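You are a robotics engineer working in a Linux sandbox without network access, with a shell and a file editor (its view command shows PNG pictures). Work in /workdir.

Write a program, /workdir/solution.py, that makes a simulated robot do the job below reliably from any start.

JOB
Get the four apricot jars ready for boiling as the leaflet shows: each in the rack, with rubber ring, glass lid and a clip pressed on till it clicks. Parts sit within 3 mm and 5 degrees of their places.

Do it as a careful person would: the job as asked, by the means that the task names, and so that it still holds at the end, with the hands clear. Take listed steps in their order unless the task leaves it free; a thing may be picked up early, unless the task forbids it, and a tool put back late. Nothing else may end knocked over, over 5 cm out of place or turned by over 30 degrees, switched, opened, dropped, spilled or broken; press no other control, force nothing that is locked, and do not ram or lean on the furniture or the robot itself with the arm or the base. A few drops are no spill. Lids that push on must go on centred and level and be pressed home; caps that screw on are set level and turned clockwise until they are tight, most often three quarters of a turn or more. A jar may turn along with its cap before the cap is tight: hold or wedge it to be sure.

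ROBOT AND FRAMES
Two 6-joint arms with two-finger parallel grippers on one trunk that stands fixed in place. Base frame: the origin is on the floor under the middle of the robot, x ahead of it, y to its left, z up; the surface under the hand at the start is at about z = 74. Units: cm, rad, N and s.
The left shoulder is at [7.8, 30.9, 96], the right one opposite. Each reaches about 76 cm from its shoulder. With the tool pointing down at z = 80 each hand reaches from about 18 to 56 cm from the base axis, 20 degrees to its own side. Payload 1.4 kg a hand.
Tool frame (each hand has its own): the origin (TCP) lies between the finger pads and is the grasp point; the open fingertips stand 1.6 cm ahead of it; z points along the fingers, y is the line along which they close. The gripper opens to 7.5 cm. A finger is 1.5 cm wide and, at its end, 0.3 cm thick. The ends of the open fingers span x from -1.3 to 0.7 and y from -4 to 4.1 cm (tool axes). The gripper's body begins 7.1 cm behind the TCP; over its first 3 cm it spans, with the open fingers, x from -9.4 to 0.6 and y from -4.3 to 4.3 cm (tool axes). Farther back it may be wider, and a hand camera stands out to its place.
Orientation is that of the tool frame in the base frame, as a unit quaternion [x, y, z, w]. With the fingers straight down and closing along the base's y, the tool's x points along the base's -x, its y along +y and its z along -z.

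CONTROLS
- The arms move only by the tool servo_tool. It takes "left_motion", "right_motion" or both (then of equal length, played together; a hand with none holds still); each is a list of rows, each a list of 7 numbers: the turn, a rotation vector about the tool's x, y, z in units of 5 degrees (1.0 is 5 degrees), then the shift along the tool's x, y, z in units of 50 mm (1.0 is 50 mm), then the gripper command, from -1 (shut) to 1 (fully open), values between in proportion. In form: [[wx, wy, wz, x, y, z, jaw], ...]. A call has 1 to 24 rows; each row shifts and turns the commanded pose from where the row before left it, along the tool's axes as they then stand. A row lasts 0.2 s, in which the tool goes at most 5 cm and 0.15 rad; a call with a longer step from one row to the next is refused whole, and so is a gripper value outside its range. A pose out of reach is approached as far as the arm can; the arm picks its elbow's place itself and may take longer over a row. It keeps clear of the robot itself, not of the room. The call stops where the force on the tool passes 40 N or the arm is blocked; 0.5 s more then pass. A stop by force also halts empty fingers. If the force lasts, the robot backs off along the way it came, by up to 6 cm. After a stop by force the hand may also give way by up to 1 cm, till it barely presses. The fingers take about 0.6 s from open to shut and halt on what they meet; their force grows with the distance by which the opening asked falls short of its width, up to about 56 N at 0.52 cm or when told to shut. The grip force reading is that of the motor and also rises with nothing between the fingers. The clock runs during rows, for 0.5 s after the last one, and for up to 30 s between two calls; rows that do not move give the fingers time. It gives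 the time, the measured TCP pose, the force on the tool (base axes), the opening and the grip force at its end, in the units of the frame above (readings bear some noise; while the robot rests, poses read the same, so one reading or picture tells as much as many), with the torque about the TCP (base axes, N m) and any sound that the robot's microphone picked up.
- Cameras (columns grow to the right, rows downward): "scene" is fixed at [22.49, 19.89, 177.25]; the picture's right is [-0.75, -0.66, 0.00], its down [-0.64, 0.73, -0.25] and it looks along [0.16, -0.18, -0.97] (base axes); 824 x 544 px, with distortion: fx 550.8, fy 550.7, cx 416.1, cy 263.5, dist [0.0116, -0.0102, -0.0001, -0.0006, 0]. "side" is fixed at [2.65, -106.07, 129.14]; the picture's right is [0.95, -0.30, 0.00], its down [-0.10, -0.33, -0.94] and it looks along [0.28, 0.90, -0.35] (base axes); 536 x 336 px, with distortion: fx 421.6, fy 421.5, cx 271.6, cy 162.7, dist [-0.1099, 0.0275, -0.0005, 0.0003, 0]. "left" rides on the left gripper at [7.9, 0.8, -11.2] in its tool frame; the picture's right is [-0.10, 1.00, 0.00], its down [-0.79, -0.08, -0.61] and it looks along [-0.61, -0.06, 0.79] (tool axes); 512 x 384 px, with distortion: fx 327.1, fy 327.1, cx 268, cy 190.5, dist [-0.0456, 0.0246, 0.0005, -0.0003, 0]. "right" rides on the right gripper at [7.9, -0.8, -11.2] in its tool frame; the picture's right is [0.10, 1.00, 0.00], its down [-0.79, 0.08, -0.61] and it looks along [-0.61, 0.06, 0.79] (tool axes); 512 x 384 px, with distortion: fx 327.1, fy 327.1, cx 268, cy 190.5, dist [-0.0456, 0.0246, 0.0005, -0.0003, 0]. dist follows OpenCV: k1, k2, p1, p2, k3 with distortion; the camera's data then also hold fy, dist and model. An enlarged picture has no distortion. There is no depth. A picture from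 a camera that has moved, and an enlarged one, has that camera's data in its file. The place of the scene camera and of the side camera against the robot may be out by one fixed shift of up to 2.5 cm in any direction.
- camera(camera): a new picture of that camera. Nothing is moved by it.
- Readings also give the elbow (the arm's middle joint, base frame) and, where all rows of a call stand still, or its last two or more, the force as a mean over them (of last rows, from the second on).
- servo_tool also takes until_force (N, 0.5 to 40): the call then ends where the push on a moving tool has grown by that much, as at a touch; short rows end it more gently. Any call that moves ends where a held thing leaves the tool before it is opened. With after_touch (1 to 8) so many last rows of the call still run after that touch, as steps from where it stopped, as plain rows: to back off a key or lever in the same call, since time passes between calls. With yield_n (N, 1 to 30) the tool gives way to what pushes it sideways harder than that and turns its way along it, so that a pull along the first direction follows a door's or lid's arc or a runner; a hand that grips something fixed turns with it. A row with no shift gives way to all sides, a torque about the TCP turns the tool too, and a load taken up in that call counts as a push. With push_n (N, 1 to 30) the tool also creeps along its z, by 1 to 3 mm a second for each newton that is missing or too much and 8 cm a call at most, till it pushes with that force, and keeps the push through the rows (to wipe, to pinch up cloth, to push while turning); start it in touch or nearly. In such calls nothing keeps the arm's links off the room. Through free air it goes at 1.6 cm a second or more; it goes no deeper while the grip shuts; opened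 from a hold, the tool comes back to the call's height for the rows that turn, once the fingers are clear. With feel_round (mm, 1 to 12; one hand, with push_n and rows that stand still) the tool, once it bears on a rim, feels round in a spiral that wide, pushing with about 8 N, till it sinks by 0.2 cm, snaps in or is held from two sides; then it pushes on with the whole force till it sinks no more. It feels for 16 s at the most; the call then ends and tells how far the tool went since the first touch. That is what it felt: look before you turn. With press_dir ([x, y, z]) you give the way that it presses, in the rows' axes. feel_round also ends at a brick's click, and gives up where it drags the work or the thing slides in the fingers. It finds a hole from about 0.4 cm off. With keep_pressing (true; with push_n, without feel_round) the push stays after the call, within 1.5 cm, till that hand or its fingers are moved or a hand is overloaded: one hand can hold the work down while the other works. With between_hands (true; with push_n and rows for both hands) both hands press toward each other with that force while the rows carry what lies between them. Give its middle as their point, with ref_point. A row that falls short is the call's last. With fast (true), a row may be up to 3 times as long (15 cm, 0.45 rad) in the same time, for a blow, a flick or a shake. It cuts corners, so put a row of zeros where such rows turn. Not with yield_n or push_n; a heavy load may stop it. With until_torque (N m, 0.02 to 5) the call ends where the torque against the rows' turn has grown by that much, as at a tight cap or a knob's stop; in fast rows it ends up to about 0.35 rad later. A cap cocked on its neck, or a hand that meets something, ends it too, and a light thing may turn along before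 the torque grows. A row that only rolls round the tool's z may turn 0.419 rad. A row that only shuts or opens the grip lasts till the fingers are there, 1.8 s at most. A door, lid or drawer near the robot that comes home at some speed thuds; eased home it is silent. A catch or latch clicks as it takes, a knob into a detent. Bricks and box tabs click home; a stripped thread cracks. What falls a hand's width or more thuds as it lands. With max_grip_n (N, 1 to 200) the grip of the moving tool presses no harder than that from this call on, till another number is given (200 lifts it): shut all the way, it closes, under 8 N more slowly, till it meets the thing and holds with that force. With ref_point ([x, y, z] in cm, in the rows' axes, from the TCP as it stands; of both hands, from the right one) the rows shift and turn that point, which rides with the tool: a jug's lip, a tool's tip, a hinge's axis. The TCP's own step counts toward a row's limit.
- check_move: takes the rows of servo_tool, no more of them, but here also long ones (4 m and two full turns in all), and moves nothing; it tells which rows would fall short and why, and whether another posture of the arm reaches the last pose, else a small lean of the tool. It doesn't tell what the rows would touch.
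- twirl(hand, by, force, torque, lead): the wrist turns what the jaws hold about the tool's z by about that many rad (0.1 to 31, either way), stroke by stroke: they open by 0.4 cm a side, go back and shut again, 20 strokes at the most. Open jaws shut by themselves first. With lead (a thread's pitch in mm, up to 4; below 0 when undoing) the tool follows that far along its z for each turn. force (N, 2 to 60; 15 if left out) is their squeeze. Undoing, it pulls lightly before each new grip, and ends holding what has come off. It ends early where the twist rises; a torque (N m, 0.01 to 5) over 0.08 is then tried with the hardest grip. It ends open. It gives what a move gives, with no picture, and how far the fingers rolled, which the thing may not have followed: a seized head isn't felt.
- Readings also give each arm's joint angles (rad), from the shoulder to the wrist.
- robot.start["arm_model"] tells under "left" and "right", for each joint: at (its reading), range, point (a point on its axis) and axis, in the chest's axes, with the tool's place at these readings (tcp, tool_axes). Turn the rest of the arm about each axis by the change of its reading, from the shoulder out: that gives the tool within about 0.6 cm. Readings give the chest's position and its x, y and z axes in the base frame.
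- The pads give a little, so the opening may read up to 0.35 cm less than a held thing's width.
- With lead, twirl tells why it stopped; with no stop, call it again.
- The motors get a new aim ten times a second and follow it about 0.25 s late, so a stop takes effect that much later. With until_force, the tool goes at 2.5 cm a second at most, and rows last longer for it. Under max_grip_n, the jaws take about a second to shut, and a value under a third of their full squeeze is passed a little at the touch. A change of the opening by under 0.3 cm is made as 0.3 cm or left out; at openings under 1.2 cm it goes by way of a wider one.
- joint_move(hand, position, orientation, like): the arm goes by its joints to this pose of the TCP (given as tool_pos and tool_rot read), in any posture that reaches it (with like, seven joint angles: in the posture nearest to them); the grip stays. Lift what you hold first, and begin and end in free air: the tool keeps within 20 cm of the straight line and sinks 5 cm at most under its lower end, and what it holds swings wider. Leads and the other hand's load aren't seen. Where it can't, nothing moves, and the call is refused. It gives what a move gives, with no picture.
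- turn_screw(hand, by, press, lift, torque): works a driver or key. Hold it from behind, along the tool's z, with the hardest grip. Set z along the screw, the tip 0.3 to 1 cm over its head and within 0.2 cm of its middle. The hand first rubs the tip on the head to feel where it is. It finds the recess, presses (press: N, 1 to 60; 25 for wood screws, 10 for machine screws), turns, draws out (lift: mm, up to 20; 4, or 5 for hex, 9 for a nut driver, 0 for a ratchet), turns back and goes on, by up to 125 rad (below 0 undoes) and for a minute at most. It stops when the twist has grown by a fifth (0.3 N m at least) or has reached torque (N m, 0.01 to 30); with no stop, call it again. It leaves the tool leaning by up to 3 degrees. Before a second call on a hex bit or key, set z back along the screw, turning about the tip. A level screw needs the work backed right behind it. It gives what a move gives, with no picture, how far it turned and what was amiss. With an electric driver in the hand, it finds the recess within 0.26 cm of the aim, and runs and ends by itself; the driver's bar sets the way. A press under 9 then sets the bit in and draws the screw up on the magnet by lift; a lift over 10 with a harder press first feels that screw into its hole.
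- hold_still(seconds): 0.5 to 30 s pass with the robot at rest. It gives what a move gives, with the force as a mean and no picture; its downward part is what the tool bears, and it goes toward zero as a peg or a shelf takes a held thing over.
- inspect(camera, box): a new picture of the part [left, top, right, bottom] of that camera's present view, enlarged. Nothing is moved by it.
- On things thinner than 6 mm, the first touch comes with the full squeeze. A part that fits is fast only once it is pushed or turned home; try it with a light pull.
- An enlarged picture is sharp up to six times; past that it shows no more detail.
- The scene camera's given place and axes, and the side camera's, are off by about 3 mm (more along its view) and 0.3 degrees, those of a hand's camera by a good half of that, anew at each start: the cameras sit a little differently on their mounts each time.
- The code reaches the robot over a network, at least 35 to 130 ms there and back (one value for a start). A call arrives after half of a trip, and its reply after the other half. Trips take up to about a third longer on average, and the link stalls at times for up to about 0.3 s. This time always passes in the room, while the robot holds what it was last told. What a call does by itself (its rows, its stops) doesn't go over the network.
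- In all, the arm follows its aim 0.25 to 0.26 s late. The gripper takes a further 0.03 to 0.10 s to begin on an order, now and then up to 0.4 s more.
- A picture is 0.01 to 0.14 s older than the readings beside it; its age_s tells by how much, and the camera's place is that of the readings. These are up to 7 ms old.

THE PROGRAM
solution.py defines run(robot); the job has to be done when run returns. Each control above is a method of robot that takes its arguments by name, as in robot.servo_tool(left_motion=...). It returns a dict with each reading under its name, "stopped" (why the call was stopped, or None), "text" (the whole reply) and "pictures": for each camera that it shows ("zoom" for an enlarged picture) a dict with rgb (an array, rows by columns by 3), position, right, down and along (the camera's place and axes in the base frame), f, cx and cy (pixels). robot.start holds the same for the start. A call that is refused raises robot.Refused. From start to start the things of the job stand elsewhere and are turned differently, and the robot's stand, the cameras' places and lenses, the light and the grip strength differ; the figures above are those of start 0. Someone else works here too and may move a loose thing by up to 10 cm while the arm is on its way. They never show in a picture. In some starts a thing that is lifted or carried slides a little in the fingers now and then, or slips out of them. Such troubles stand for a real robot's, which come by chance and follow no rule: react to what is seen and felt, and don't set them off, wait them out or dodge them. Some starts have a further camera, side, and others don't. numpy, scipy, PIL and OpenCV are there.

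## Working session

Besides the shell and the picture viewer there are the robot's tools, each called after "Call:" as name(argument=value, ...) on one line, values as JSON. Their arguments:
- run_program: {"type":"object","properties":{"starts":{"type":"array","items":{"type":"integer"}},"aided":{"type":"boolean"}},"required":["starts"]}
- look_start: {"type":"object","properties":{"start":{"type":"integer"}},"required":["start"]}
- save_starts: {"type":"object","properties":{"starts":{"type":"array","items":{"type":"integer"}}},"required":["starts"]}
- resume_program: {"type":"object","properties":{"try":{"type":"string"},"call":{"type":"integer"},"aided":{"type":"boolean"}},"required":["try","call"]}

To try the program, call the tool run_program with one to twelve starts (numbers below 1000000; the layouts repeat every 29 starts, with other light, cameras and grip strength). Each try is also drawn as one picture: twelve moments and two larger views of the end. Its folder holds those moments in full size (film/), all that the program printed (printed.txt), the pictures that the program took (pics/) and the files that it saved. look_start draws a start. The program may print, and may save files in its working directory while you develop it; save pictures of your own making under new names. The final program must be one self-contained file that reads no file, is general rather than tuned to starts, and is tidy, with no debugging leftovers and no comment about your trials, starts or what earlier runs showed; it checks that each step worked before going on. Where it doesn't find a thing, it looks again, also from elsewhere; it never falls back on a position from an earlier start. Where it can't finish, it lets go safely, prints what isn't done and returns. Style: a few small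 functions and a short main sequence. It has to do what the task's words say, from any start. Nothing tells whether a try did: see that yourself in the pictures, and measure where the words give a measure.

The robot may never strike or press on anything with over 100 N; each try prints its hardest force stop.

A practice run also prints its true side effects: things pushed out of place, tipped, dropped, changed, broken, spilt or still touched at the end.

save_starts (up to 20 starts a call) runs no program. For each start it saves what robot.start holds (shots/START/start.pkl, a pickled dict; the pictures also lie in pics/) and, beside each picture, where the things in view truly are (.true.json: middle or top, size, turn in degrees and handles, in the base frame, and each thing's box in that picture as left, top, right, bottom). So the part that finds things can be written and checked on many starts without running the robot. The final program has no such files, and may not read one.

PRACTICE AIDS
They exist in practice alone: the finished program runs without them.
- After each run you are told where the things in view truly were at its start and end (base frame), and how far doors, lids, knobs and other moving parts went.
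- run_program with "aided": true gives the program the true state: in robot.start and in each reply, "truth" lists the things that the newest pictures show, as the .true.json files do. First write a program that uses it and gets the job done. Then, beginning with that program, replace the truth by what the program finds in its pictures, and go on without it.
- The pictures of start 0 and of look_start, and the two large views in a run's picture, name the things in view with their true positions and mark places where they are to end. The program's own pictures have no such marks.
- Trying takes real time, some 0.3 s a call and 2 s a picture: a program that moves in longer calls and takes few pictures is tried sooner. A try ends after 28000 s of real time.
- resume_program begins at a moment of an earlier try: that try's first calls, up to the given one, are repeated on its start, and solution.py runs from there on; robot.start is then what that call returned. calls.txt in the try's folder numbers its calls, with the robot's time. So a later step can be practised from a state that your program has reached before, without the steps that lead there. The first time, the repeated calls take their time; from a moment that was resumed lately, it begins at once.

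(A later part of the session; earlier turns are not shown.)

```bash
cd /workdir && cat src/p6_survey.py src/p7_plan.py
```

```text
# ---------------------------------------------------------------- the survey of the table

KINDS = ("jar", "ring", "lid", "clip")
SURE = 0.25
LIKELY = {"jar": 0.33, "ring": 0.3, "lid": 0.27, "clip": 0.23}
LOOSELY = [0.1, 0.1, 0.1, 0.4, 0.4, 0.15]
MAP_MIDDLE, MAP_HALF, MAP_DENSITY = np.array([49.0, 7.0]), np.array([33.0, 57.0]), 6
FOOTPRINT = {"jar": (0, 2.4), "ring": (2.3, 2.9), "lid": (0, 2.8), "clip": (0, 3.0)}
MID_HEIGHT = {"jar": MAT + 4.2, "ring": MAT + 1.15, "lid": MAT + 0.5, "clip": MAT + 0.5}


def table_map(view, z):
    return view.plan(shift((*MAP_MIDDLE, z)), MAP_HALF, MAP_DENSITY)


def to_cells(points):
    return np.int32((np.reshape(points, (-1, 3))[:, :2] - MAP_MIDDLE + MAP_HALF) * MAP_DENSITY)


def from_cell(cell, z):
    return np.r_[np.array(cell) / MAP_DENSITY + MAP_MIDDLE - MAP_HALF, z]


def disc(radius):
    return cv2.getStructuringElement(cv2.MORPH_ELLIPSE, (2 * int(radius * MAP_DENSITY) + 1,) * 2)


def blank(image, points, radius):
    for cell in to_cells(points).tolist():
        cv2.circle(image, cell, int(radius * MAP_DENSITY), 0, -1)
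    return image


def white_of(view, rack):
    """The colour cast of a camera, read off the steel rack."""
    plate = view.plan(rack, 8, 4).reshape(-1, 3).astype(float)
    logs = np.log(plate[(plate.max(1) > 40) & (plate.max(1) < 245)] + 8)
    return np.median(logs - logs.mean(1, keepdims=True), 0) if len(logs) else np.zeros(3)


def find_mats(view):
    """Frames and half sizes of the blue mats."""
    blue = np.uint8(tint(table_map(view, MAT), "mat", view.white) > 0.5)
    for step, radius in ((cv2.MORPH_OPEN, 0.4), (cv2.MORPH_CLOSE, 3.0)):
        blue = cv2.morphologyEx(blue, step, disc(radius))
    boxes = [cv2.minAreaRect(patch) for patch in cv2.findContours(blue, cv2.RETR_EXTERNAL, cv2.CHAIN_APPROX_SIMPLE)[0]
             if cv2.contourArea(patch) > 150 * MAP_DENSITY ** 2]
    return [(pose(rot(Z * angle * DEG), from_cell(middle, MAT)), np.array(size) / MAP_DENSITY / 2) for middle, size, angle in boxes]


def find_leaflet(view, rack):
    """Points on the leaflet, which leans back from the nearest long straight edge beyond the rack."""
    half, density, lines = np.array([11.0, 42.0]), 4, []
    for yaw in np.arange(-16, 17) * DEG:
        frame = pose(rot(Z * yaw), (rack[0, 3] + 22, rack[1, 3], TABLE))
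        grey = np.log(np.float32(view.plan(frame, half, density)).mean(2) + 8)
        step = cv2.dilate(np.abs(cv2.blur(cv2.Sobel(grey, cv2.CV_32F, 1, 0), (1, 5))), np.ones((1, 2)))
        cover = cv2.blur(ramp(step, 0.1, 0.25), (1, 40 * density), borderType=cv2.BORDER_CONSTANT)
        _, score, _, place = cv2.minMaxLoc(cover - np.float32(0.015 * np.arange(cover.shape[1]) / density))
        lines.append((score, frame @ shift(np.r_[np.array(place) / density - half, 0])))
    foot = max(lines, key=lambda line: line[0])[1]
    return apply(foot, [(0.45 * z, y, z) for z in np.arange(0, 30, 1.8) for y in np.arange(-22, 23, 1.8)])


def table_top(rgb, white):
    """Which cells of a map show the pale table or something on it."""
    logs = np.log(cv2.GaussianBlur(np.float32(rgb), (0, 0), 1) + 8)
    change = logs - np.median(logs[logs.mean(2) >= np.median(logs[rgb.any(2)].mean(1))], 0)
    top = np.uint8((change.mean(2) > -0.55) & (np.ptp(change, axis=2) < 0.22) | (tint(rgb, "mat", white) > 0.5))
    top = np.pad(top, 40)
    for step, radius in ((cv2.MORPH_OPEN, 0.8), (cv2.MORPH_CLOSE, 5.0), (cv2.MORPH_ERODE, 0.6)):
        top = cv2.morphologyEx(top, step, disc(radius))
    return top[40:-40, 40:-40]


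def hints(view, kind):
    """How much each cell of the map speaks for that kind of thing: its colour, or for a clip its corners."""
    rgb = table_map(view, MID_HEIGHT[kind])
    if kind != "clip":
        return np.float32(tint(rgb, kind, view.white) * table_top(rgb, view.white))
    grey = cv2.GaussianBlur(np.log(np.float32(rgb).mean(2) + 20), (0, 0), 0.7)
    return np.clip(np.sqrt(np.abs(cv2.cornerMinEigenVal(grey, 7))), 0, 0.06) * table_top(rgb, view.white)


def likeliest(view, kind, hint, known, doubted):
    """The place that looks most like that kind of thing, apart from where known points show and doubted places."""
    eye, z = view.T[:3, 3], MID_HEIGHT[kind]
    known = known[known[:, 2] < eye[2] - 5]
    blank(hint, eye + (known - eye) * (z - eye[2]) / (known[:, 2:] - eye[2]), 1.3)
    reach = np.hypot(*np.mgrid[-20:21, -20:21]) / MAP_DENSITY
    evidence = cv2.filter2D(hint, -1, np.float32((reach >= FOOTPRINT[kind][0]) & (reach <= FOOTPRINT[kind][1])))
    return from_cell(cv2.minMaxLoc(blank(evidence, doubted, 2.5))[3], z)


class SceneCamera:
    """The fixed camera. The room's frame is its own, set to the height at which the rack stands."""

    def __init__(self, robot):
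        self.robot, self.lift, self.white, self.wide = robot, 0.0, np.zeros(3), None

    def look(self, points=None):
        """A picture, enlarged on the given points."""
        if points is None:
            view = self.wide = View(self.robot.camera(camera="scene")["pictures"]["scene"])
        else:
            view = View(self.robot.inspect(camera="scene", box=self.wide.box(points))["pictures"]["zoom"])
        view.T, view.white = shift(Z * self.lift) @ view.given, self.white
        return view


class Room:
    """What is known of the table and the things on it."""

    def __init__(self, robot):
        self.scene, self.left, self.right = SceneCamera(robot), Arm(robot, "left"), Arm(robot, "right")
        self.rack, self.things, self.mats, self.pegs, self.leaflet = None, [], [], [], np.zeros((0, 3))
        self.mirages, self.touched, self.unease = [], set(), 0.0

    def floor(self, points):
        """Height of whatever lies flat under the points."""
        heights = np.full(np.shape(points)[:-1], TABLE)
        for frame, half in self.mats:
            heights[(np.abs((points - frame[:3, 3]) @ frame[:3, :2]) < half).all(-1)] = MAT
        heights[norm((points - self.rack[:3, 3])[..., :2], axis=-1) < 11.3] = PLATE
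        return heights

    def obstacles(self, *but):
        return np.concatenate([TRUNK + self.left.error[17:20], self.leaflet, apply(self.rack, RACK_SHAPE)]
                              + [thing.points for thing in self.things if thing not in but])

    def stack(self, holder):
        return [thing for thing in self.things if thing.holder == holder]

    def due(self, holder):
        """The kind of thing that comes next in a holder; None when it is complete."""
        return (*KINDS, None)[len(self.stack(holder))]

    def beneath(self, point):
        """The seated things right under a point."""
        return [thing for thing in self.things if thing.holder is not None and norm((thing.middle - point)[:2]) < 4.5]

    def loose(self, kind):
        return [thing for thing in self.things if thing.kind == kind and thing.holder is None]

    def missing(self, kind):
        return len(HOLDERS) - sum(thing.kind == kind for thing in self.things)

    def seat(self, kind, holder):
        """Where that kind of thing belongs in a holder: on the axis of the jar, if that is there."""
        T, stack = self.rack @ shift(HOLDERS[holder] + Z * SEAT[kind]), self.stack(holder)
        return pose(T[:3, :3], np.r_[stack[0].T[:2, 3], T[2, 3]]) if stack else T

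    def settle(self, thing, holder):
        """Note that a thing sits in its seat."""
        thing.T, thing.holder = self.seat(thing.kind, holder), holder
        self.touched.discard(holder)

    def find_rack(self):
        wide = self.scene.look()
        for middle in (rough_rack(wide), None if self.rack is None else self.rack[:3, 3]):
            rack = None if middle is None else fit_rack(self.scene.look(middle + CUBE * [13, 13, 1]), middle)
            if rack is not None:
                break
        else:
            raise Trouble("the rack is not in sight")
        if self.rack is None:
            self.scene.lift, self.scene.white = PLATE - rack[2, 3], white_of(wide, rack)
            self.rack = shift(Z * self.scene.lift) @ rack
            self.scene.look()
            return
        rack = pose(rack[:3, :3], wide.at_height(wide.project(rack[:3, 3]), PLATE)[0])
        rack = rack if rack[:3, 0] @ self.rack[:3, 0] > 0 else rack @ turn(Z * np.pi)
        for thing in self.things:
            thing.T = rack @ inv(self.rack) @ thing.T
        self.rack = rack

    def identify(self, camera, kinds, spot):
        """Note the thing of one of these kinds that rests about there; tells whether the camera shows a new one."""
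        view = camera.look(spot + Z * 2.5 + CUBE * [6.5, 6.5, 2.5])
        thing = max((search(view, kind, [resting(kind, R, spot + Z * (kind == "ring")) for R in rests(kind)], 2.5, LOOSELY)
                     for kind in kinds), key=lambda thing: thing.score)
        if thing.score < LIKELY[thing.kind] or any(clash(thing, other) for other in self.things + self.mirages):
            return False
        self.things.append(thing)
        return True

    def find(self, camera, wide, kinds, tries):
        """Look closely at the likeliest places in a whole picture, till all things of these kinds are known."""
        hint, doubted = hints(wide, kinds[-1]), []
        hands = [apply(arm.T, HAND_SHAPE) for arm in (self.left, self.right)]
        busy = [apply(self.rack, 1.1 * DISC)] + self.pegs if "clip" in kinds else []
        while any(map(self.missing, kinds)) and len(doubted) < tries:
            place = likeliest(wide, kinds[-1], hint, np.concatenate([self.obstacles()] + hands + busy), doubted)
            if not self.identify(camera, list(filter(self.missing, kinds)), np.r_[place[:2], self.floor(place)]):
                doubted.append(place)

    def survey(self):
        """Find the rack, the mats, the leaflet and the loose things anew. The arms have to be parked."""
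        former = [thing for thing in self.things if thing.holder is None and not self.beneath(thing.middle)]
        self.things = [thing for thing in self.things if thing.holder is not None]
        self.find_rack()
        if not self.mats:
            self.mats, self.leaflet = find_mats(self.scene.wide), find_leaflet(self.scene.wide, self.rack)
        for holder in self.touched:
            kind = self.due(holder)
            self.identify(self.scene, [kind], Thing(kind, self.seat(kind, holder)).foot - Z * (kind == "ring"))
        for thing in former:
            if self.missing(thing.kind):
                self.identify(self.scene, [thing.kind], np.r_[thing.middle[:2], self.floor(thing.middle)])
        for kinds, tries in ((["ring"], 3), (["jar"], 3), (["lid"], 3), (KINDS, 6)):
            self.find(self.scene, self.scene.wide, kinds, tries)
            self.pegs = self.pegs or [ring.points for ring in self.loose("ring")]


# ---------------------------------------------------------------- choosing grips and ways

# A grip: the tool's pose in the thing's frame, the point between the pads that counts, the opening
# for the approach, the squeeze, and the openings at which the thing is held properly.
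Grip = collections.namedtuple("Grip", "T pad opening force widths")
Move = collections.namedtuple("Move", "rating arm thing grip goals goal")
HOVER = 6.0
YAWS = np.arange(0, 360, 15) * DEG
LEANS = np.arange(0.05, 0.86, 0.1)
PARK = {"left": aim(1.3, 0.35, (15, 62, 100)), "right": aim(-1.1, 0.35, (21, -60, 100))}
MEETING_PLACES = list(itertools.product((33, 39), (-9, -1), (93, 99)))
FINGER_LOWS = np.r_[FINGER, [(-7, 0, -6)]]


def grip_at(frame, pad, opening, force, widths):
    return Grip(frame @ shift(-np.array(pad, float)), np.array(pad, float), opening, force, widths)


def lying(thing):
    return 45 * DEG < thing.tilt < 135 * DEG


def clip_by_legs(frame):
    return grip_at(shift(-Z * 0.9) @ frame, (0, 0, 0.75), OPEN, 45, (6.0, 6.9))


def grips(room, thing, handover=False):
    """Groups of grips; those of one group leave the same choice of poses for setting the thing down."""
    kind = thing.kind
    if kind == "jar":
        leans = np.outer([1, -1], [0.6, 0.75, 0.9, 1.05, 1.57, 1.9, 2.2]).ravel() if lying(thing) else LEANS
        height = 4.4 if lying(thing) else 6.6
        return [[grip_at(aim(yaw, lean, Z * height), (0, 0, 0), OPEN, 40, (5.1, 6.0)) for yaw in YAWS] for lean in leans]
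    if kind == "lid":
        return [[grip_at(aim(yaw, lean), (0.2, 0, 1.2), OPEN, 20, (5.3, 6.0)) for yaw in YAWS]
                for lean in np.r_[-0.45:0.7:0.1, 0.7:1.1:0.03]]
    if kind == "ring":
        mat = min(room.mats, key=lambda mat: norm(mat[0][:3, 3] - thing.middle))[0] if room.mats else np.eye(4)
        yaws = heading(mat[:3, 0] @ thing.T[:3, :3]) + np.add.outer(np.arange(4) * 90, [0, -12, 12]).ravel() * DEG
        return [[grip_at(aim(yaw, lean) @ shift(Y * side * 2.67), (0.1, 0, 1.2), 1.1, 15, (0.2, 0.8)) for yaw in yaws]
                for lean in LEANS[1:] for side in (1, -1)]
    upward = turn(-X * np.round(np.arctan2(*thing.T[2, 1:3]) / (np.pi / 2)) * np.pi / 2)
    pinches = [grip_at(upward @ aim(yaw, 0, Z * 0.3) @ turn(X * roll) @ turn(-Y * lean), (0.05, 0, 1.0), 2.3, 25, (0.05, 1.1))
               for yaw in (0, np.pi) for lean in np.r_[-0.55:0.8:0.1] for roll in (0, 0.2, -0.2, 0.4, -0.4) if lying(thing)]
    if handover:
        return [[grip for grip in pinches if grip.T[2, 1] > 0 and grip.T[0, 2] * grip.T[0, 0] < -0.1]]
    spans = [clip_by_legs(upward @ aim(yaw, lean)) for yaw in (np.pi / 2, -np.pi / 2) for lean in np.r_[-0.45:1.0:0.1]]
    return [[grip] for grip in pinches + spans]


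def astride(grip):
    """For a ring: the tool's pose with the open fingers on either side of it, nearer the one opposite the grip."""
    return grip.T @ shift(Y * inv(grip.T)[1, 3] * (1 - 0.5 / 2.67))


def ease(room, arm, T, opening, obstacles):
    """How comfortably the hand stands at T; minus infinity if it cannot."""
    u = arm.solve(T, 0.05)
    if u is None:
        return -np.inf
    tips = apply(T, np.concatenate([(FINGER_LOWS + Y * opening / 2) * [1, side, 1] for side in (1, -1)]))
    fingers, body = clearance(T, opening, obstacles)
    height = (tips[:, 2] - room.floor(tips)).min()
    if fingers < 0.25 or body < 0.8 or height < -0.55:
        return -np.inf
    margin = np.minimum(u - LOWEST, HIGHEST - u).min()
    return (1.5 * min(fingers, 1.2) + 0.5 * min(body, 3) + 2 * min(height, 0.1) + 4 * min(margin, 0.35)
            - 0.3 * abs(u[4]) - 0.2 * abs(u[5]) + room.unease * RANDOM.standard_normal())


def best(options, rate):
    """The highest rating and the option that has it."""
    return max(((rate(option), option) for option in options), key=lambda rated: rated[0], default=(-np.inf, None))


def best_goal(room, arm, thing, held, opening, goals):
    """The best of the goals for a thing whose pose in the tool's frame is held."""
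    obstacles = room.obstacles(thing, *room.beneath(goals[0][:3, 3]))
    return best(goals, lambda goal: ease(room, arm, goal @ inv(held), opening, obstacles))


def plan_move(room, arm, thing, goals):
    """The best way for one arm to take a thing to one of the goals (None: to the other hand)."""
    obstacles, moves = room.obstacles(thing, *room.beneath(thing.middle)), []

    def rate(grip):
        rating = ease(room, arm, thing.T @ grip.T, grip.opening, obstacles) - 1.5 * abs(np.arcsin(-grip.T[2, 0]) - 0.35) * (thing.kind != "clip")
        if thing.kind == "clip" and lying(thing):
            rating -= 4 * abs(grip.T[2, 2]) + abs(grip.T[1, 0] + 0.25)
        return min(rating, ease(room, arm, thing.T @ astride(grip), OPEN, obstacles)) if thing.kind == "ring" else rating

    for group in grips(room, thing, handover=goals is None):
        rating, grip = best(group, rate)
        if rating > -np.inf:
            end, goal = (0, None) if goals is None else best_goal(room, arm, thing, inv(grip.T), grip.opening, goals)
            moves.append(Move(rating + end, arm, thing, grip, goals, goal))
    rating, move = best(moves, lambda move: move.rating)
    return move if rating > -np.inf else None


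def best_move(room, moves):
    return best(filter(None, moves), lambda move: move.rating + (move.arm is room.left))[1]


def turned(T, kind):
    """The poses that are as good as T for that kind of thing."""
    return [T @ turn(Z * yaw) for yaw in ((0, np.pi) if kind == "clip" else YAWS)]


def plan_direct(room, thing, holder):
    """The move that ends in the holder, for a clip on its side by way of both hands."""
    if thing.kind == "clip" and lying(thing):
        return plan_move(room, room.right, thing, None)
    seats = turned(room.seat(thing.kind, holder), thing.kind)
    return best_move(room, [plan_move(room, arm, thing, seats) for arm in (room.left, room.right)])


def free_spots(room, thing, near):
    """Flat, empty places between the mats' outer edges, the nearest first."""
    corners = [apply(frame, CUBE * np.r_[half, 0]) for frame, half in room.mats] + [apply(room.rack, circle(11, 0))]
    hull, taken = cv2.convexHull(np.float32(np.concatenate(corners)[:, :2])), cKDTree(np.concatenate([room.obstacles(thing)] + room.pegs)[:, :2])
    radius, spots = 5.0 if thing.kind == "jar" else 4.0, []
    for spot in sorted(np.mgrid[20:66:1.5, -40:56:1.5, 0:1].reshape(3, -1).T, key=lambda spot: norm(spot[:2] - near)):
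        if (cv2.pointPolygonTest(hull, spot[:2].tolist(), True) > 2 and taken.query(spot[:2])[0] > radius + 1.5
                and all(norm(spot - other) > 5 for other in spots)):
            heights = room.floor(spot + circle(radius, 0, 16))
            if np.ptp(heights) == 0 and heights[0] != PLATE:
                spots.append(spot)
                yield spot + Z * heights[0]


def stagings(room, thing, spot):
    """Sets of resting poses at a spot from which the thing is easier to take, the most useful first."""
    kind, ahead = thing.kind, heading(spot - (room.left if thing.kind == "jar" else room.right).base)
    if kind != "clip":
        sets = [[rot(Z * yaw) for yaw in YAWS]]
        if kind == "lid":
            sets.append([rot(Z * yaw) @ thing.T[:3, :3] for yaw in YAWS])
        if kind == "jar" and lying(thing):
            sets.append([rot(Z * (ahead + way)) @ rot(X * np.pi / 2) @ rot(Z * yaw) for way in (0, np.pi) for yaw in YAWS])
    elif lying(thing):
        sets = [[rot(Z * (ahead + yaw * DEG)) @ rot(X * np.pi / 2) @ rot(Z * flip) for yaw in yaws for flip in (0, np.pi)]
                for yaws in ((180, 160, 200), (135, 225), (110, 250), (80, 280))]
    else:
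        rolls = np.array([80, 68, 58]) if thing.tilt < 1 else np.array([100, 112, 122])
        sets = [[rot(Z * yaw) @ rot(X * way * roll * DEG) for yaw in YAWS for way in (1, -1)] for roll in rolls]
    return [[resting(kind, R, spot) for R in turns] for turns in sets]


def settled(kind, T):
    """How a thing comes to rest when let go at T: a clip that leans far enough falls on its side."""
    if kind == "lid":
        return resting(kind, np.eye(3), Thing(kind, T).foot)
    if kind != "clip" or not lying(Thing(kind, T)):
        return T
    back = unit(T[:3, 2] * [1, 1, 0])
    return resting(kind, np.c_[np.cross(Z, back), Z, back], Thing(kind, T).foot)


def plan_detour(room, thing, holder):
    """A move to a free spot, if possible to one from which the thing can go straight to the holder."""
    arms = (room.left, room.right)[::1 if thing.kind in ("jar", "ring") else -1]
    near = {"jar": (42, 30), "ring": (42, 30), "lid": (37, 0), "clip": (38, -22)}[thing.kind]
    moves, start = [], thing.T
    for arm, spot in itertools.product(arms, list(itertools.islice(free_spots(room, thing, near), 5))):
        move = next(filter(None, (plan_move(room, arm, thing, goals) for goals in stagings(room, thing, spot))), None)
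        if move:
            thing.T = settled(thing.kind, move.goal)
            onward, thing.T = plan_direct(room, thing, holder), start
            if onward:
                return move
            moves.append(move)
    return moves[0] if moves else None


def plan(room, kind, holder):
    """The next move towards getting a thing of that kind into the holder."""
    things = room.loose(kind)
    stray = [thing for thing in things if room.beneath(thing.middle) or norm((thing.middle - room.rack[:3, 3])[:2]) < 11]
    for choice in (stray, things):
        move = best_move(room, [plan_direct(room, thing, holder) for thing in choice])
        move = move or next(filter(None, (plan_detour(room, thing, holder) for thing in choice)), None)
        if move:
            return move
    raise Trouble("no %s can be taken" % kind)


def plan_take(room, holder):
    """The left hand's grip for the clip in the right hand, and its goals: the seat, or else a stand for the right hand."""
    clip, hand = room.right.load, apply(shift(Z * 100) @ inv(room.right.load.T), HAND_SHAPE)
    stands = ([resting("clip", rot(Z * yaw * DEG), spot) for yaw in (75, 90, 105, 255, 270, 285)] for spot in free_spots(room, clip, (38, -2)))
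    for goals in itertools.chain([turned(room.seat("clip", holder), "clip")], itertools.islice(stands, 5)):
        rating, grip = best([clip_by_legs(aim(np.pi / 2, lean)) for lean in LEANS], lambda grip: (
            best_goal(room, room.left, clip, inv(grip.T), OPEN, goals)[0] + 1.5 * grip.T[2, 0]
            + 3 * min(*clearance(shift(Z * 100) @ grip.T, OPEN, hand), 1)))
        if rating > -np.inf:
            return grip, goals
    raise Trouble("the left hand has no place for a clip")


def plan_meeting(room, grip):
    """A pose in which the right hand holds its clip level, so that the left hand can come down on it with that grip."""
    clip, obstacles = room.right.load, room.obstacles()

    def rate(T):
        if room.right.solve(T, 0.1) is None:
            return -np.inf
        take, higher, hover = [shift(Z * up) @ T @ clip.T @ grip.T for up in (0, 3, HOVER)]
        eases = [ease(room, room.right, T, 1, obstacles)] + [ease(room, room.left, U, OPEN, obstacles) for U in (take, hover)]
        return min(eases) + min(*clearance(higher, OPEN, apply(T, HAND_SHAPE)), 2) - 1.5 * take[2, 2]

    rating, T = best([pose(rot(Z * yaw) @ rot(X * tilt * DEG), place) @ inv(clip.T)
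                      for place in MEETING_PLACES for yaw in YAWS for tilt in range(0, 61, 15)], rate)
    if rating == -np.inf:
        raise Trouble("the clip cannot be handed over")
    return T


def raised(arm, T, height):
    """A pose within reach at that height, above T or a little nearer to the shoulder."""
    inward = unit((arm.base - T[:3, 3]) * [1, 1, 0])
    for back, tip in ((0, 0), (3, 0), (0, 0.2), (6, 0), (0, 0.4), (10, 0), (15, 0), (6, 0.4)):
        via = pose(rot(np.cross(Z, inward) * tip) @ T[:3, :3], T[:3, 3] + Z * (height - T[2, 3]) + inward * back)
        if arm.solve(via, 0.03) is not None:
            return [via]
    return []


def leeway(arm, T, obstacles):
    """Least distance from the hand at T and its load to the obstacles (a tree of points)."""
    load = obstacles.query(apply(T, arm.load.points), distance_upper_bound=4)[0].min() if arm.load else np.inf
    return min(*clearance(T, arm.width, obstacles.data), load)


def travel(room, arm, goal):
    """Go to a pose by a way that keeps the hand and its load clear of everything."""
    if arm.unsure:
        arm.resync()
    other = room.right if arm is room.left else room.left
    obstacles, ways = cKDTree(np.r_[room.obstacles(), apply(other.T, HAND_SHAPE)]), []
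    for height in (0, 86, 91, 96, 101, 106):
        vias = [via for T in (arm.T, goal) if T[2, 3] < height - 1 for via in raised(arm, T, height)]
        if vias or not height:
            path = arm.path(vias + [goal])
            gaps = np.array([leeway(arm, arm.model(u, arm.slack, arm.error), obstacles)
                             for a, b in zip([arm.u] + path, path) for u in ((a + b) / 2, b)])
            ways.append(((np.maximum(3 - gaps, 0) ** 3).sum() + 0.1 * len(path), gaps, path))
            if gaps.min() >= 3:
                break
    _, gaps, path = min(ways, key=lambda way: way[0])
    if gaps.min() < min(0.6, gaps[0], gaps[-1]) - 0.3:
        raise Trouble("the %s hand has no clear way" % arm.side)
    if arm.follow(path) or norm(arm.miss(goal)) > 3:
        raise Trouble("the %s hand was held up on its way" % arm.side)
```

```bash
cd /workdir && cat src/p8_skills.py src/p9_main.py
```

```text
# ---------------------------------------------------------------- getting to know the arms

def park(room, arm):
    if norm(arm.miss(PARK[arm.side])) > 6:
        travel(room, arm, PARK[arm.side])


def find_fingers(arm):
    """Correct the camera's mount by where the open fingers show in its picture."""
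    tips = search(arm.look(apply(arm.T, CUBE * [1, 4.8, 2])), "fingers", [arm.T], 0.8, [0.003] * 3 + [0.4] * 3)
    if tips.score > 0.45:
        arm.mount = inv(tips.T) @ arm.T @ arm.mount


def outlooks(room, arm):
    """Roomy poses from which the hand's camera sees the rack, with their joint angles."""
    middle, obstacles, found = room.rack[:3, 3], room.obstacles(), []
    for yaw, back, z, lean in itertools.product(YAWS, (0, 7, 14, 22, 30), (88, 95), (0.1, 0.35, 0.6)):
        T = aim(yaw, lean, middle * [1, 1, 0] + rot(Z * yaw) @ [-back, 0, z])
        u, view = arm.solve(T, 0.2), View(arm.wide.picture, T @ arm.mount)
        if u is not None and view.inside(view.project(middle), 70) and min(clearance(T, OPEN, obstacles)) > 5:
            found.append((u, T))
    return found


def sight_rack(room, arm, trust, zoom=True):
    """The hand camera's true pose and its weight, judged by the rack's holes; None if too few show."""
    view = arm.look(apply(room.rack, circle(12, 0)) if zoom else None)
    match = match_holes(view, room.rack, trust)
    if match is None or len(match[0]) < 12:
        return None
    arm.white = white_of(view, room.rack) if not arm.sightings else arm.white
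    return camera_from_holes(view, room.rack, *match)


def calibrate(room, arm, count):
    """Learn the arm's errors from looks at the rack out of postures that differ as much as they can."""
    find_fingers(arm)
    options, visited = outlooks(room, arm), []
    while options and len(arm.sightings) < count and len(visited) < count + 4:
        if arm.sightings:
            u, T = max(options, key=lambda option: min(norm((option[0] - other) * [1.5, 1.5, 1.5, 1, 1, 0.6]) for other in visited))
        else:
            u, T = min(options, key=lambda option: norm(option[1][:3, 3] - room.rack[:3, 3] - Z * 30) + 5 * abs(option[0][5]))
        options = [option for option in options if norm(option[0] - u) > 0.2]
        visited.append(u)
        with contextlib.suppress(Trouble):
            travel(room, arm, T)
            sighting = sight_rack(room, arm, 1.0 if arm.sightings else 0.2, zoom=bool(arm.sightings))
            if sighting:
                arm.learn(*sighting)
    park(room, arm)


def look_around(room, kind):
    """Search with the hands' cameras for what the fixed camera does not show."""
    sides = [(room.left, 34), (room.right, -20)][::1 if kind in ("jar", "ring") else -1]
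    for arm, y in sides:
        for yaw in (0, 0.9, -0.9):
            if room.missing(kind):
                travel(room, arm, aim(yaw, 0.15, (31, y, 95)))
                room.find(arm, arm.look(), [kind], 2)
        park(room, arm)


# ---------------------------------------------------------------- taking and setting down

LYING = {"jar": [np.eye(3), rot(Y * np.pi / 2), rot(X * np.pi / 2)], "ring": [np.eye(3)], "lid": [np.eye(3)], "clip": [rot(X * roll * DEG) for roll in (0, 65, 90, -65, -90, 180)]}
DROP = {"jar": -0.2, "ring": 1.25, "lid": 0.1, "clip": 0.1}
IN_VIEW = {"jar": 0.75, "ring": 1.0, "lid": 1.0, "clip": 1.0}
GATE = {"jar": 3.6, "ring": 1.5, "lid": 1.8, "clip": 3.0}


def close_up(arm, kind, T):
    return arm.look(Thing(kind, T).middle + CUBE * [4.3, 4.3, 4.5 if kind == "jar" else 2])


def locate(arm, kind, T, within=1.5, others=()):
    """The thing expected at T as the hand's camera sees it from here, or None."""
    view = close_up(arm, kind, T)
    thing = search(view, kind, [T], within, [0.08] * 3 + [0.4] * 3)
    if thing.score < 0.45 and len(others):
        thing = max(thing, search(view, kind, [T, *others], within, [0.1] * 3 + [0.5] * 3), key=lambda thing: thing.score)
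    return thing if thing.score > SURE else None


def expect(arm, thing, within):
    seen = locate(arm, thing.kind, thing.T, within)
    if seen is None:
        raise Trouble("a %s is not where it was seen" % thing.kind)
    return seen


def vantage(room, arm, hover, points, share):
    """The nearest pose behind a hover from which the hand's camera sees that share of the points."""
    ahead, obstacles = unit((hover @ arm.mount)[:3, 2] * [1, 1, 0]), cKDTree(room.obstacles())

    def rate(T):
        view, way = View(arm.wide.picture, T @ arm.mount), norm(T - hover)
        free = way == 0 or arm.solve(T, 0.03) is not None and leeway(arm, T, obstacles) > 1.2
        return min(view.inside(view.project(points), 8).mean(), share) - 0.015 * way - (not free)

    return best([shift(Z * up - ahead * back) @ hover for back in range(0, 21, 2) for up in (0, 4)], rate)[1]


def sink(arm, T, point, height):
    """From a hover, bring a point of the hand to that height straight above where T has it."""
    if norm(arm.miss(T, point)[:2]) > 0.6:
        arm.go(arm.above(T, point, max(height + 1.5, -arm.miss(T, point)[2])))
    above = arm.above(T, point, height)
    stopped = arm.stroke(above, point)
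    arm.trim(above, point)
    return stopped


def lower(arm, T, point, gate):
    """Straight down from a hover till the point of the hand is where T has it, lined up at the gate's height."""
    stopped = sink(arm, T, point, gate) or arm.stroke(T, point, speed=0.7)
    if not stopped and arm.miss(T, point)[2] < -0.15:
        stopped = arm.stroke(T, point)
    if stopped or arm.miss(T, point)[2] < -0.6:
        raise Trouble("the %s hand met something on its way down" % arm.side)
    arm.trim(T, point)


def rise(arm, height, point=(0, 0, 0)):
    arm.stroke(shift(Z * height) @ arm.T, point, speed=1.5)


def sits(thing, seat, play):
    """Whether a thing is level and down in its seat, and no farther than play from its middle."""
    off = thing.middle - Thing(thing.kind, seat).middle
    return norm(off[:2]) < play and abs(off[2]) < 0.45 and thing.tilt < 4.5 * DEG


def approach(room, arm, thing, T, pad):
    """Hover over a thing with the hand at T in its frame; tells whether it lies as was thought."""
    travel(room, arm, vantage(room, arm, arm.above(thing.T @ T, pad, HOVER), thing.points, IN_VIEW[thing.kind]))
    others = [Thing(thing.kind, resting(thing.kind, R, thing.foot)) for R in rests(thing.kind)]
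    seen = locate(arm, thing.kind, thing.T, 2.5, [other.T for other in others if thing.kind == "clip" or lying(other) == lying(thing)])
    if seen is None or any(clash(seen, other) for other in room.things if other is not thing):
        room.mirages = room.mirages + [thing] if thing.score < 0.3 else room.mirages
        raise Trouble("a %s is not where it was seen" % thing.kind)
    change, thing.T, thing.score = inv(thing.T) @ seen.T, seen.T, seen.score
    for holder in list(room.touched):
        if room.due(holder) == thing.kind != "clip" and sits(thing, room.seat(thing.kind, holder), 0.7):
            room.settle(thing, holder)
            return False
    return norm(change[:3, 3]) < 2 and norm(rotvec(change)) < 14 * DEG


def open_gap(arm, ring, grip):
    """Push a ring against its peg, so that a finger fits in on the other side."""
    lower(arm, ring.T @ astride(grip), grip.pad, 2.0)
    arm.jaws(5.8, rows=2)
    arm.jaws(6.6)
    rise(arm, 3.0, grip.pad)
    arm.jaws(grip.opening)
    arm.go(arm.above(ring.T @ grip.T, grip.pad, 4.5))
    arm.stroke(arm.above(ring.T @ grip.T, grip.pad, 2.5), grip.pad)
    ring.T = expect(arm, ring, 1.5).T


def take_hold(room, arm, thing, grip):
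    """Shut the fingers on a thing; from here on it is the arm's load."""
    arm.jaws(0, grip.force)
    if not grip.widths[0] < arm.width < grip.widths[1]:
        arm.jaws(grip.opening, rows=2)
        raise Trouble("the fingers missed a %s" % thing.kind)
    held = inv(arm.T) @ thing.T
    if thing.kind == "clip":
        across = held[:3, np.abs(held[1, :3]).argmax()]
        held = shift(grip.pad) @ turn(np.cross(across, Y) * np.sign(across[1])) @ shift(-grip.pad) @ held
    arm.source = thing.T
    arm.load, arm.grip = Thing(thing.kind, shift(-Y * apply(held @ grip.T, grip.pad)[1]) @ held), grip
    room.things = [other for other in room.things if other is not thing]


def pick(room, arm, thing, grip):
    """Lift a thing; False if it lay otherwise than was thought, so that the move has to be planned again."""
    arm.jaws(OPEN if thing.kind == "ring" else grip.opening)
    if not approach(room, arm, thing, astride(grip) if thing.kind == "ring" else grip.T, grip.pad):
        return False
    if thing.kind == "ring":
        open_gap(arm, thing, grip)
    lower(arm, thing.T @ grip.T, grip.pad, 1.5 if thing.kind == "ring" else 2.5)
    take_hold(room, arm, thing, grip)
    rise(arm, 4.0, grip.pad)
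    return True


def check_load(arm):
    """See how the load sits in the fingers now."""
    load, T, pad = arm.load, arm.T, shift(arm.grip.pad)
    view = close_up(arm, load.kind, T @ load.T)
    slides = ([np.eye(4)] + [shift(way) for way in (0.6 * X, -0.6 * X, -0.6 * Z, 0.6 * Z, 1.2 * Z)]
              + [pad @ turn(Y * angle) @ inv(pad) for angle in (0.2, -0.2, 0.45, -0.45)])
    fits = [fit(view, load.kind, T @ slide @ load.T, [0.05, 0.08, 0.05, 0.3, 0.08, 0.3], T[:3, :3]) for slide in slides]
    seen = max(fits, key=lambda thing: thing.score + 0.03 * (thing is fits[0]))
    if seen.score < 0.17 or seen.colour < 0.06 or arm.width < arm.grip.widths[0]:
        raise Trouble("a %s has slipped in the fingers" % load.kind)
    load.T = inv(T) @ seen.T


def carry(room, arm, goals):
    """Bring the load over the handiest of the goals, and return that one."""
    load = arm.load
    rating, goal = best_goal(room, arm, load, load.T, arm.grip.opening, goals)
    if rating == -np.inf:
        raise Trouble("the %s cannot be set down as it is held" % load.kind)
    travel(room, arm, arm.above(goal @ inv(load.T), load.T[:3, 3], HOVER + (load.kind == "clip")))
    check_load(arm)
    return goal


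def release(room, arm):
    """Let go of the load and rise; it is a loose thing again."""
    thing = Thing(arm.load.kind, arm.T @ arm.load.T, 1.0)
    arm.jaws(max(arm.grip.opening, 1.6), rows=2)
    arm.load = None
    room.things.append(thing)
    rise(arm, HOVER - 0.5, arm.grip.pad)
    return thing


def set_down(room, arm, goals):
    goal = carry(room, arm, goals)
    lower(arm, goal @ inv(arm.load.T), arm.load.T[:3, 3], 2.5)
    thing = release(room, arm)
    thing.T = settled(thing.kind, goal)


def hand_over(room, holder):
    """Pass the clip from the right hand to the left, which takes it across its legs; returns its goals."""
    giver, taker = room.right, room.left
    check_load(giver)
    grip, goals = plan_take(room, holder)
    travel(room, giver, plan_meeting(room, grip))
    check_load(giver)
    clip = Thing("clip", giver.T @ giver.load.T)
    taker.jaws(OPEN)
    travel(room, taker, taker.above(clip.T @ grip.T, grip.pad, HOVER))
    clip = expect(taker, clip, 2.5)
    sink(taker, clip.T @ grip.T, grip.pad, 3.5)
    clip = expect(taker, clip, 1.0)
    lower(taker, clip.T @ grip.T, grip.pad, 2.5)
    take_hold(room, taker, clip, grip)
    giver.jaws(4.0, rows=2)
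    giver.load = None
    giver.go(giver.T @ shift(-Z * 7), speed=2)
    park(room, giver)
    return goals


# ---------------------------------------------------------------- putting the jars together

def true_seat(room, arm, kind, holder):
    """The seat's place as the hand's camera shows it: by the rack's holes for a jar, else by the part below."""
    seat = room.seat(kind, holder)
    if kind == "jar":
        hover = arm.T
        travel(room, arm, vantage(room, arm, hover, apply(room.rack, DISC), 0.6))
        sighting = sight_rack(room, arm, 0.3)
        place = sighting and apply(arm.T @ arm.mount @ inv(sighting[0]), seat[:3, 3])
        travel(room, arm, hover if place is None else shift(place - seat[:3, 3]) @ hover)
    else:
        below = room.stack(holder)[-1].kind
        seen = locate(arm, below, room.seat(below, holder), 1.0)
        top = JAR_TOP * (below == "jar")
        place = seen and apply(seen.T, Z * top) + Z * (SEAT[kind] - SEAT[below] - top)
    if place is None or norm(place - seat[:3, 3]) > 1.0:
        raise Trouble("the seat for a %s is not where it was" % kind)
    return place


def press(arm):
    """Push the held clip straight down, harder and harder, till it is heard to snap on."""
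    for force in (12, 18, 24, 30):
        arm.send([arm.command] * 10, push_n=force, press_dir=(-arm.T[2, :3]).tolist())
        if "snap" in arm.reply["text"] or "click" in arm.reply["text"]:
            return True
    return False


def seat_load(room, arm, holder):
    """Bring the load down into its seat, a clip till it snaps on; returns its pose there."""
    kind = arm.load.kind
    goal = carry(room, arm, turned(room.seat(kind, holder), kind))
    goal = pose(goal[:3, :3], true_seat(room, arm, kind, holder))
    room.touched.add(holder)
    lower(arm, shift(Z * DROP[kind]) @ goal @ inv(arm.load.T), arm.load.T[:3, 3], GATE[kind])
    if kind == "clip" and not press(arm):
        raise Trouble("a clip did not snap on")
    return goal


def install(room, arm, holder):
    """Put the load in its seat and check that it sits there."""
    goal = seat_load(room, arm, holder)
    thing = release(room, arm)
    lookout = vantage(room, arm, arm.T, thing.points, IN_VIEW[thing.kind])
    if norm(arm.miss(lookout)) > 0:
        travel(room, arm, lookout)
    seen = locate(arm, thing.kind, goal)
    if thing.kind != "clip" and not (seen and sits(seen, goal, 0.8 if thing.kind == "jar" else 0.4)):
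        raise Trouble("a %s does not sit right" % thing.kind)
    room.settle(thing, holder)


def advance(room, kind, holder):
    """Make one move towards getting a thing of that kind into the holder."""
    if not room.loose(kind):
        look_around(room, kind)
    move = plan(room, kind, holder)
    park(room, room.right if move.arm is room.left else room.left)
    if not pick(room, move.arm, move.thing, move.grip):
        return
    arm, goals = (move.arm, move.goals) if move.goals else (room.left, hand_over(room, holder))
    if norm(goals[0][:3, 3] - room.seat(kind, holder)[:3, 3]) < 1:
        install(room, arm, holder)
    else:
        set_down(room, arm, goals)


def clear_hands(room):
    """After a trouble: get both hands out of the way and empty."""
    for arm in (room.right, room.left):
        if arm.T[2, 3] < 92:
            arm.jaws(arm.asked)
            rise(arm, 5.0)
        if arm.load and arm.width < arm.grip.widths[0]:
            arm.load = None
        if arm.load:
            with contextlib.suppress(Trouble):
                check_load(arm)
            put_aside(room, arm)
        park(room, arm)


def put_aside(room, arm):
    """Set the load down where it came from if that was a flat place, else on the nearest free spot."""
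    load, source = arm.load, Thing(arm.load.kind, arm.source).points
    spots = list(itertools.islice(free_spots(room, load, arm.T[:2, 3]), 12))
    if load.kind != "ring" and source[:, 2].min() < MAT + 0.6:
        spots.insert(0, np.r_[source.mean(0)[:2], room.floor(source).max()])
    lie = [rot(Z * yaw) @ R for yaw in YAWS for R in LYING[load.kind]]
    for spot in spots:
        rating, goal = best_goal(room, arm, load, load.T, arm.grip.opening, [resting(load.kind, R, spot) for R in lie])
        if rating > -np.inf:
            travel(room, arm, arm.above(goal @ inv(load.T), load.T[:3, 3], 4))
            arm.stroke(goal @ inv(load.T), load.T[:3, 3])
            release(room, arm)
            return
    raise Trouble("there is no place for the %s in the %s hand" % (load.kind, arm.side))


# ---------------------------------------------------------------- the job

def open_steps(room):
    """What is left to do, in the leaflet's order; the far holders come first."""
    holders = np.argsort(-norm(apply(room.rack, HOLDERS) - room.left.base, axis=1))
    return [(kind, holder) for level, kind in enumerate(KINDS) for holder in holders if len(room.stack(holder)) <= level]


def prepare(room):
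    for arm in (room.left, room.right):
        arm.resync()
        arm.go(PARK[arm.side])
    room.survey()
    calibrate(room, room.left, 7)
    calibrate(room, room.right, 7)


def run(robot):
    room = Room(robot)
    prepare(room)
    troubled = False
    for _ in range(60):
        if not open_steps(room):
            break
        try:
            if troubled:
                clear_hands(room)
                room.survey()
                troubled = False
            advance(room, *open_steps(room)[0])
        except Trouble as trouble:
            print(trouble)
            troubled, room.unease = True, min(room.unease + 0.05, 0.3)
    clear_hands(room)
    print("not done: %s" % open_steps(room) if open_steps(room) else "all four jars are ready")
```

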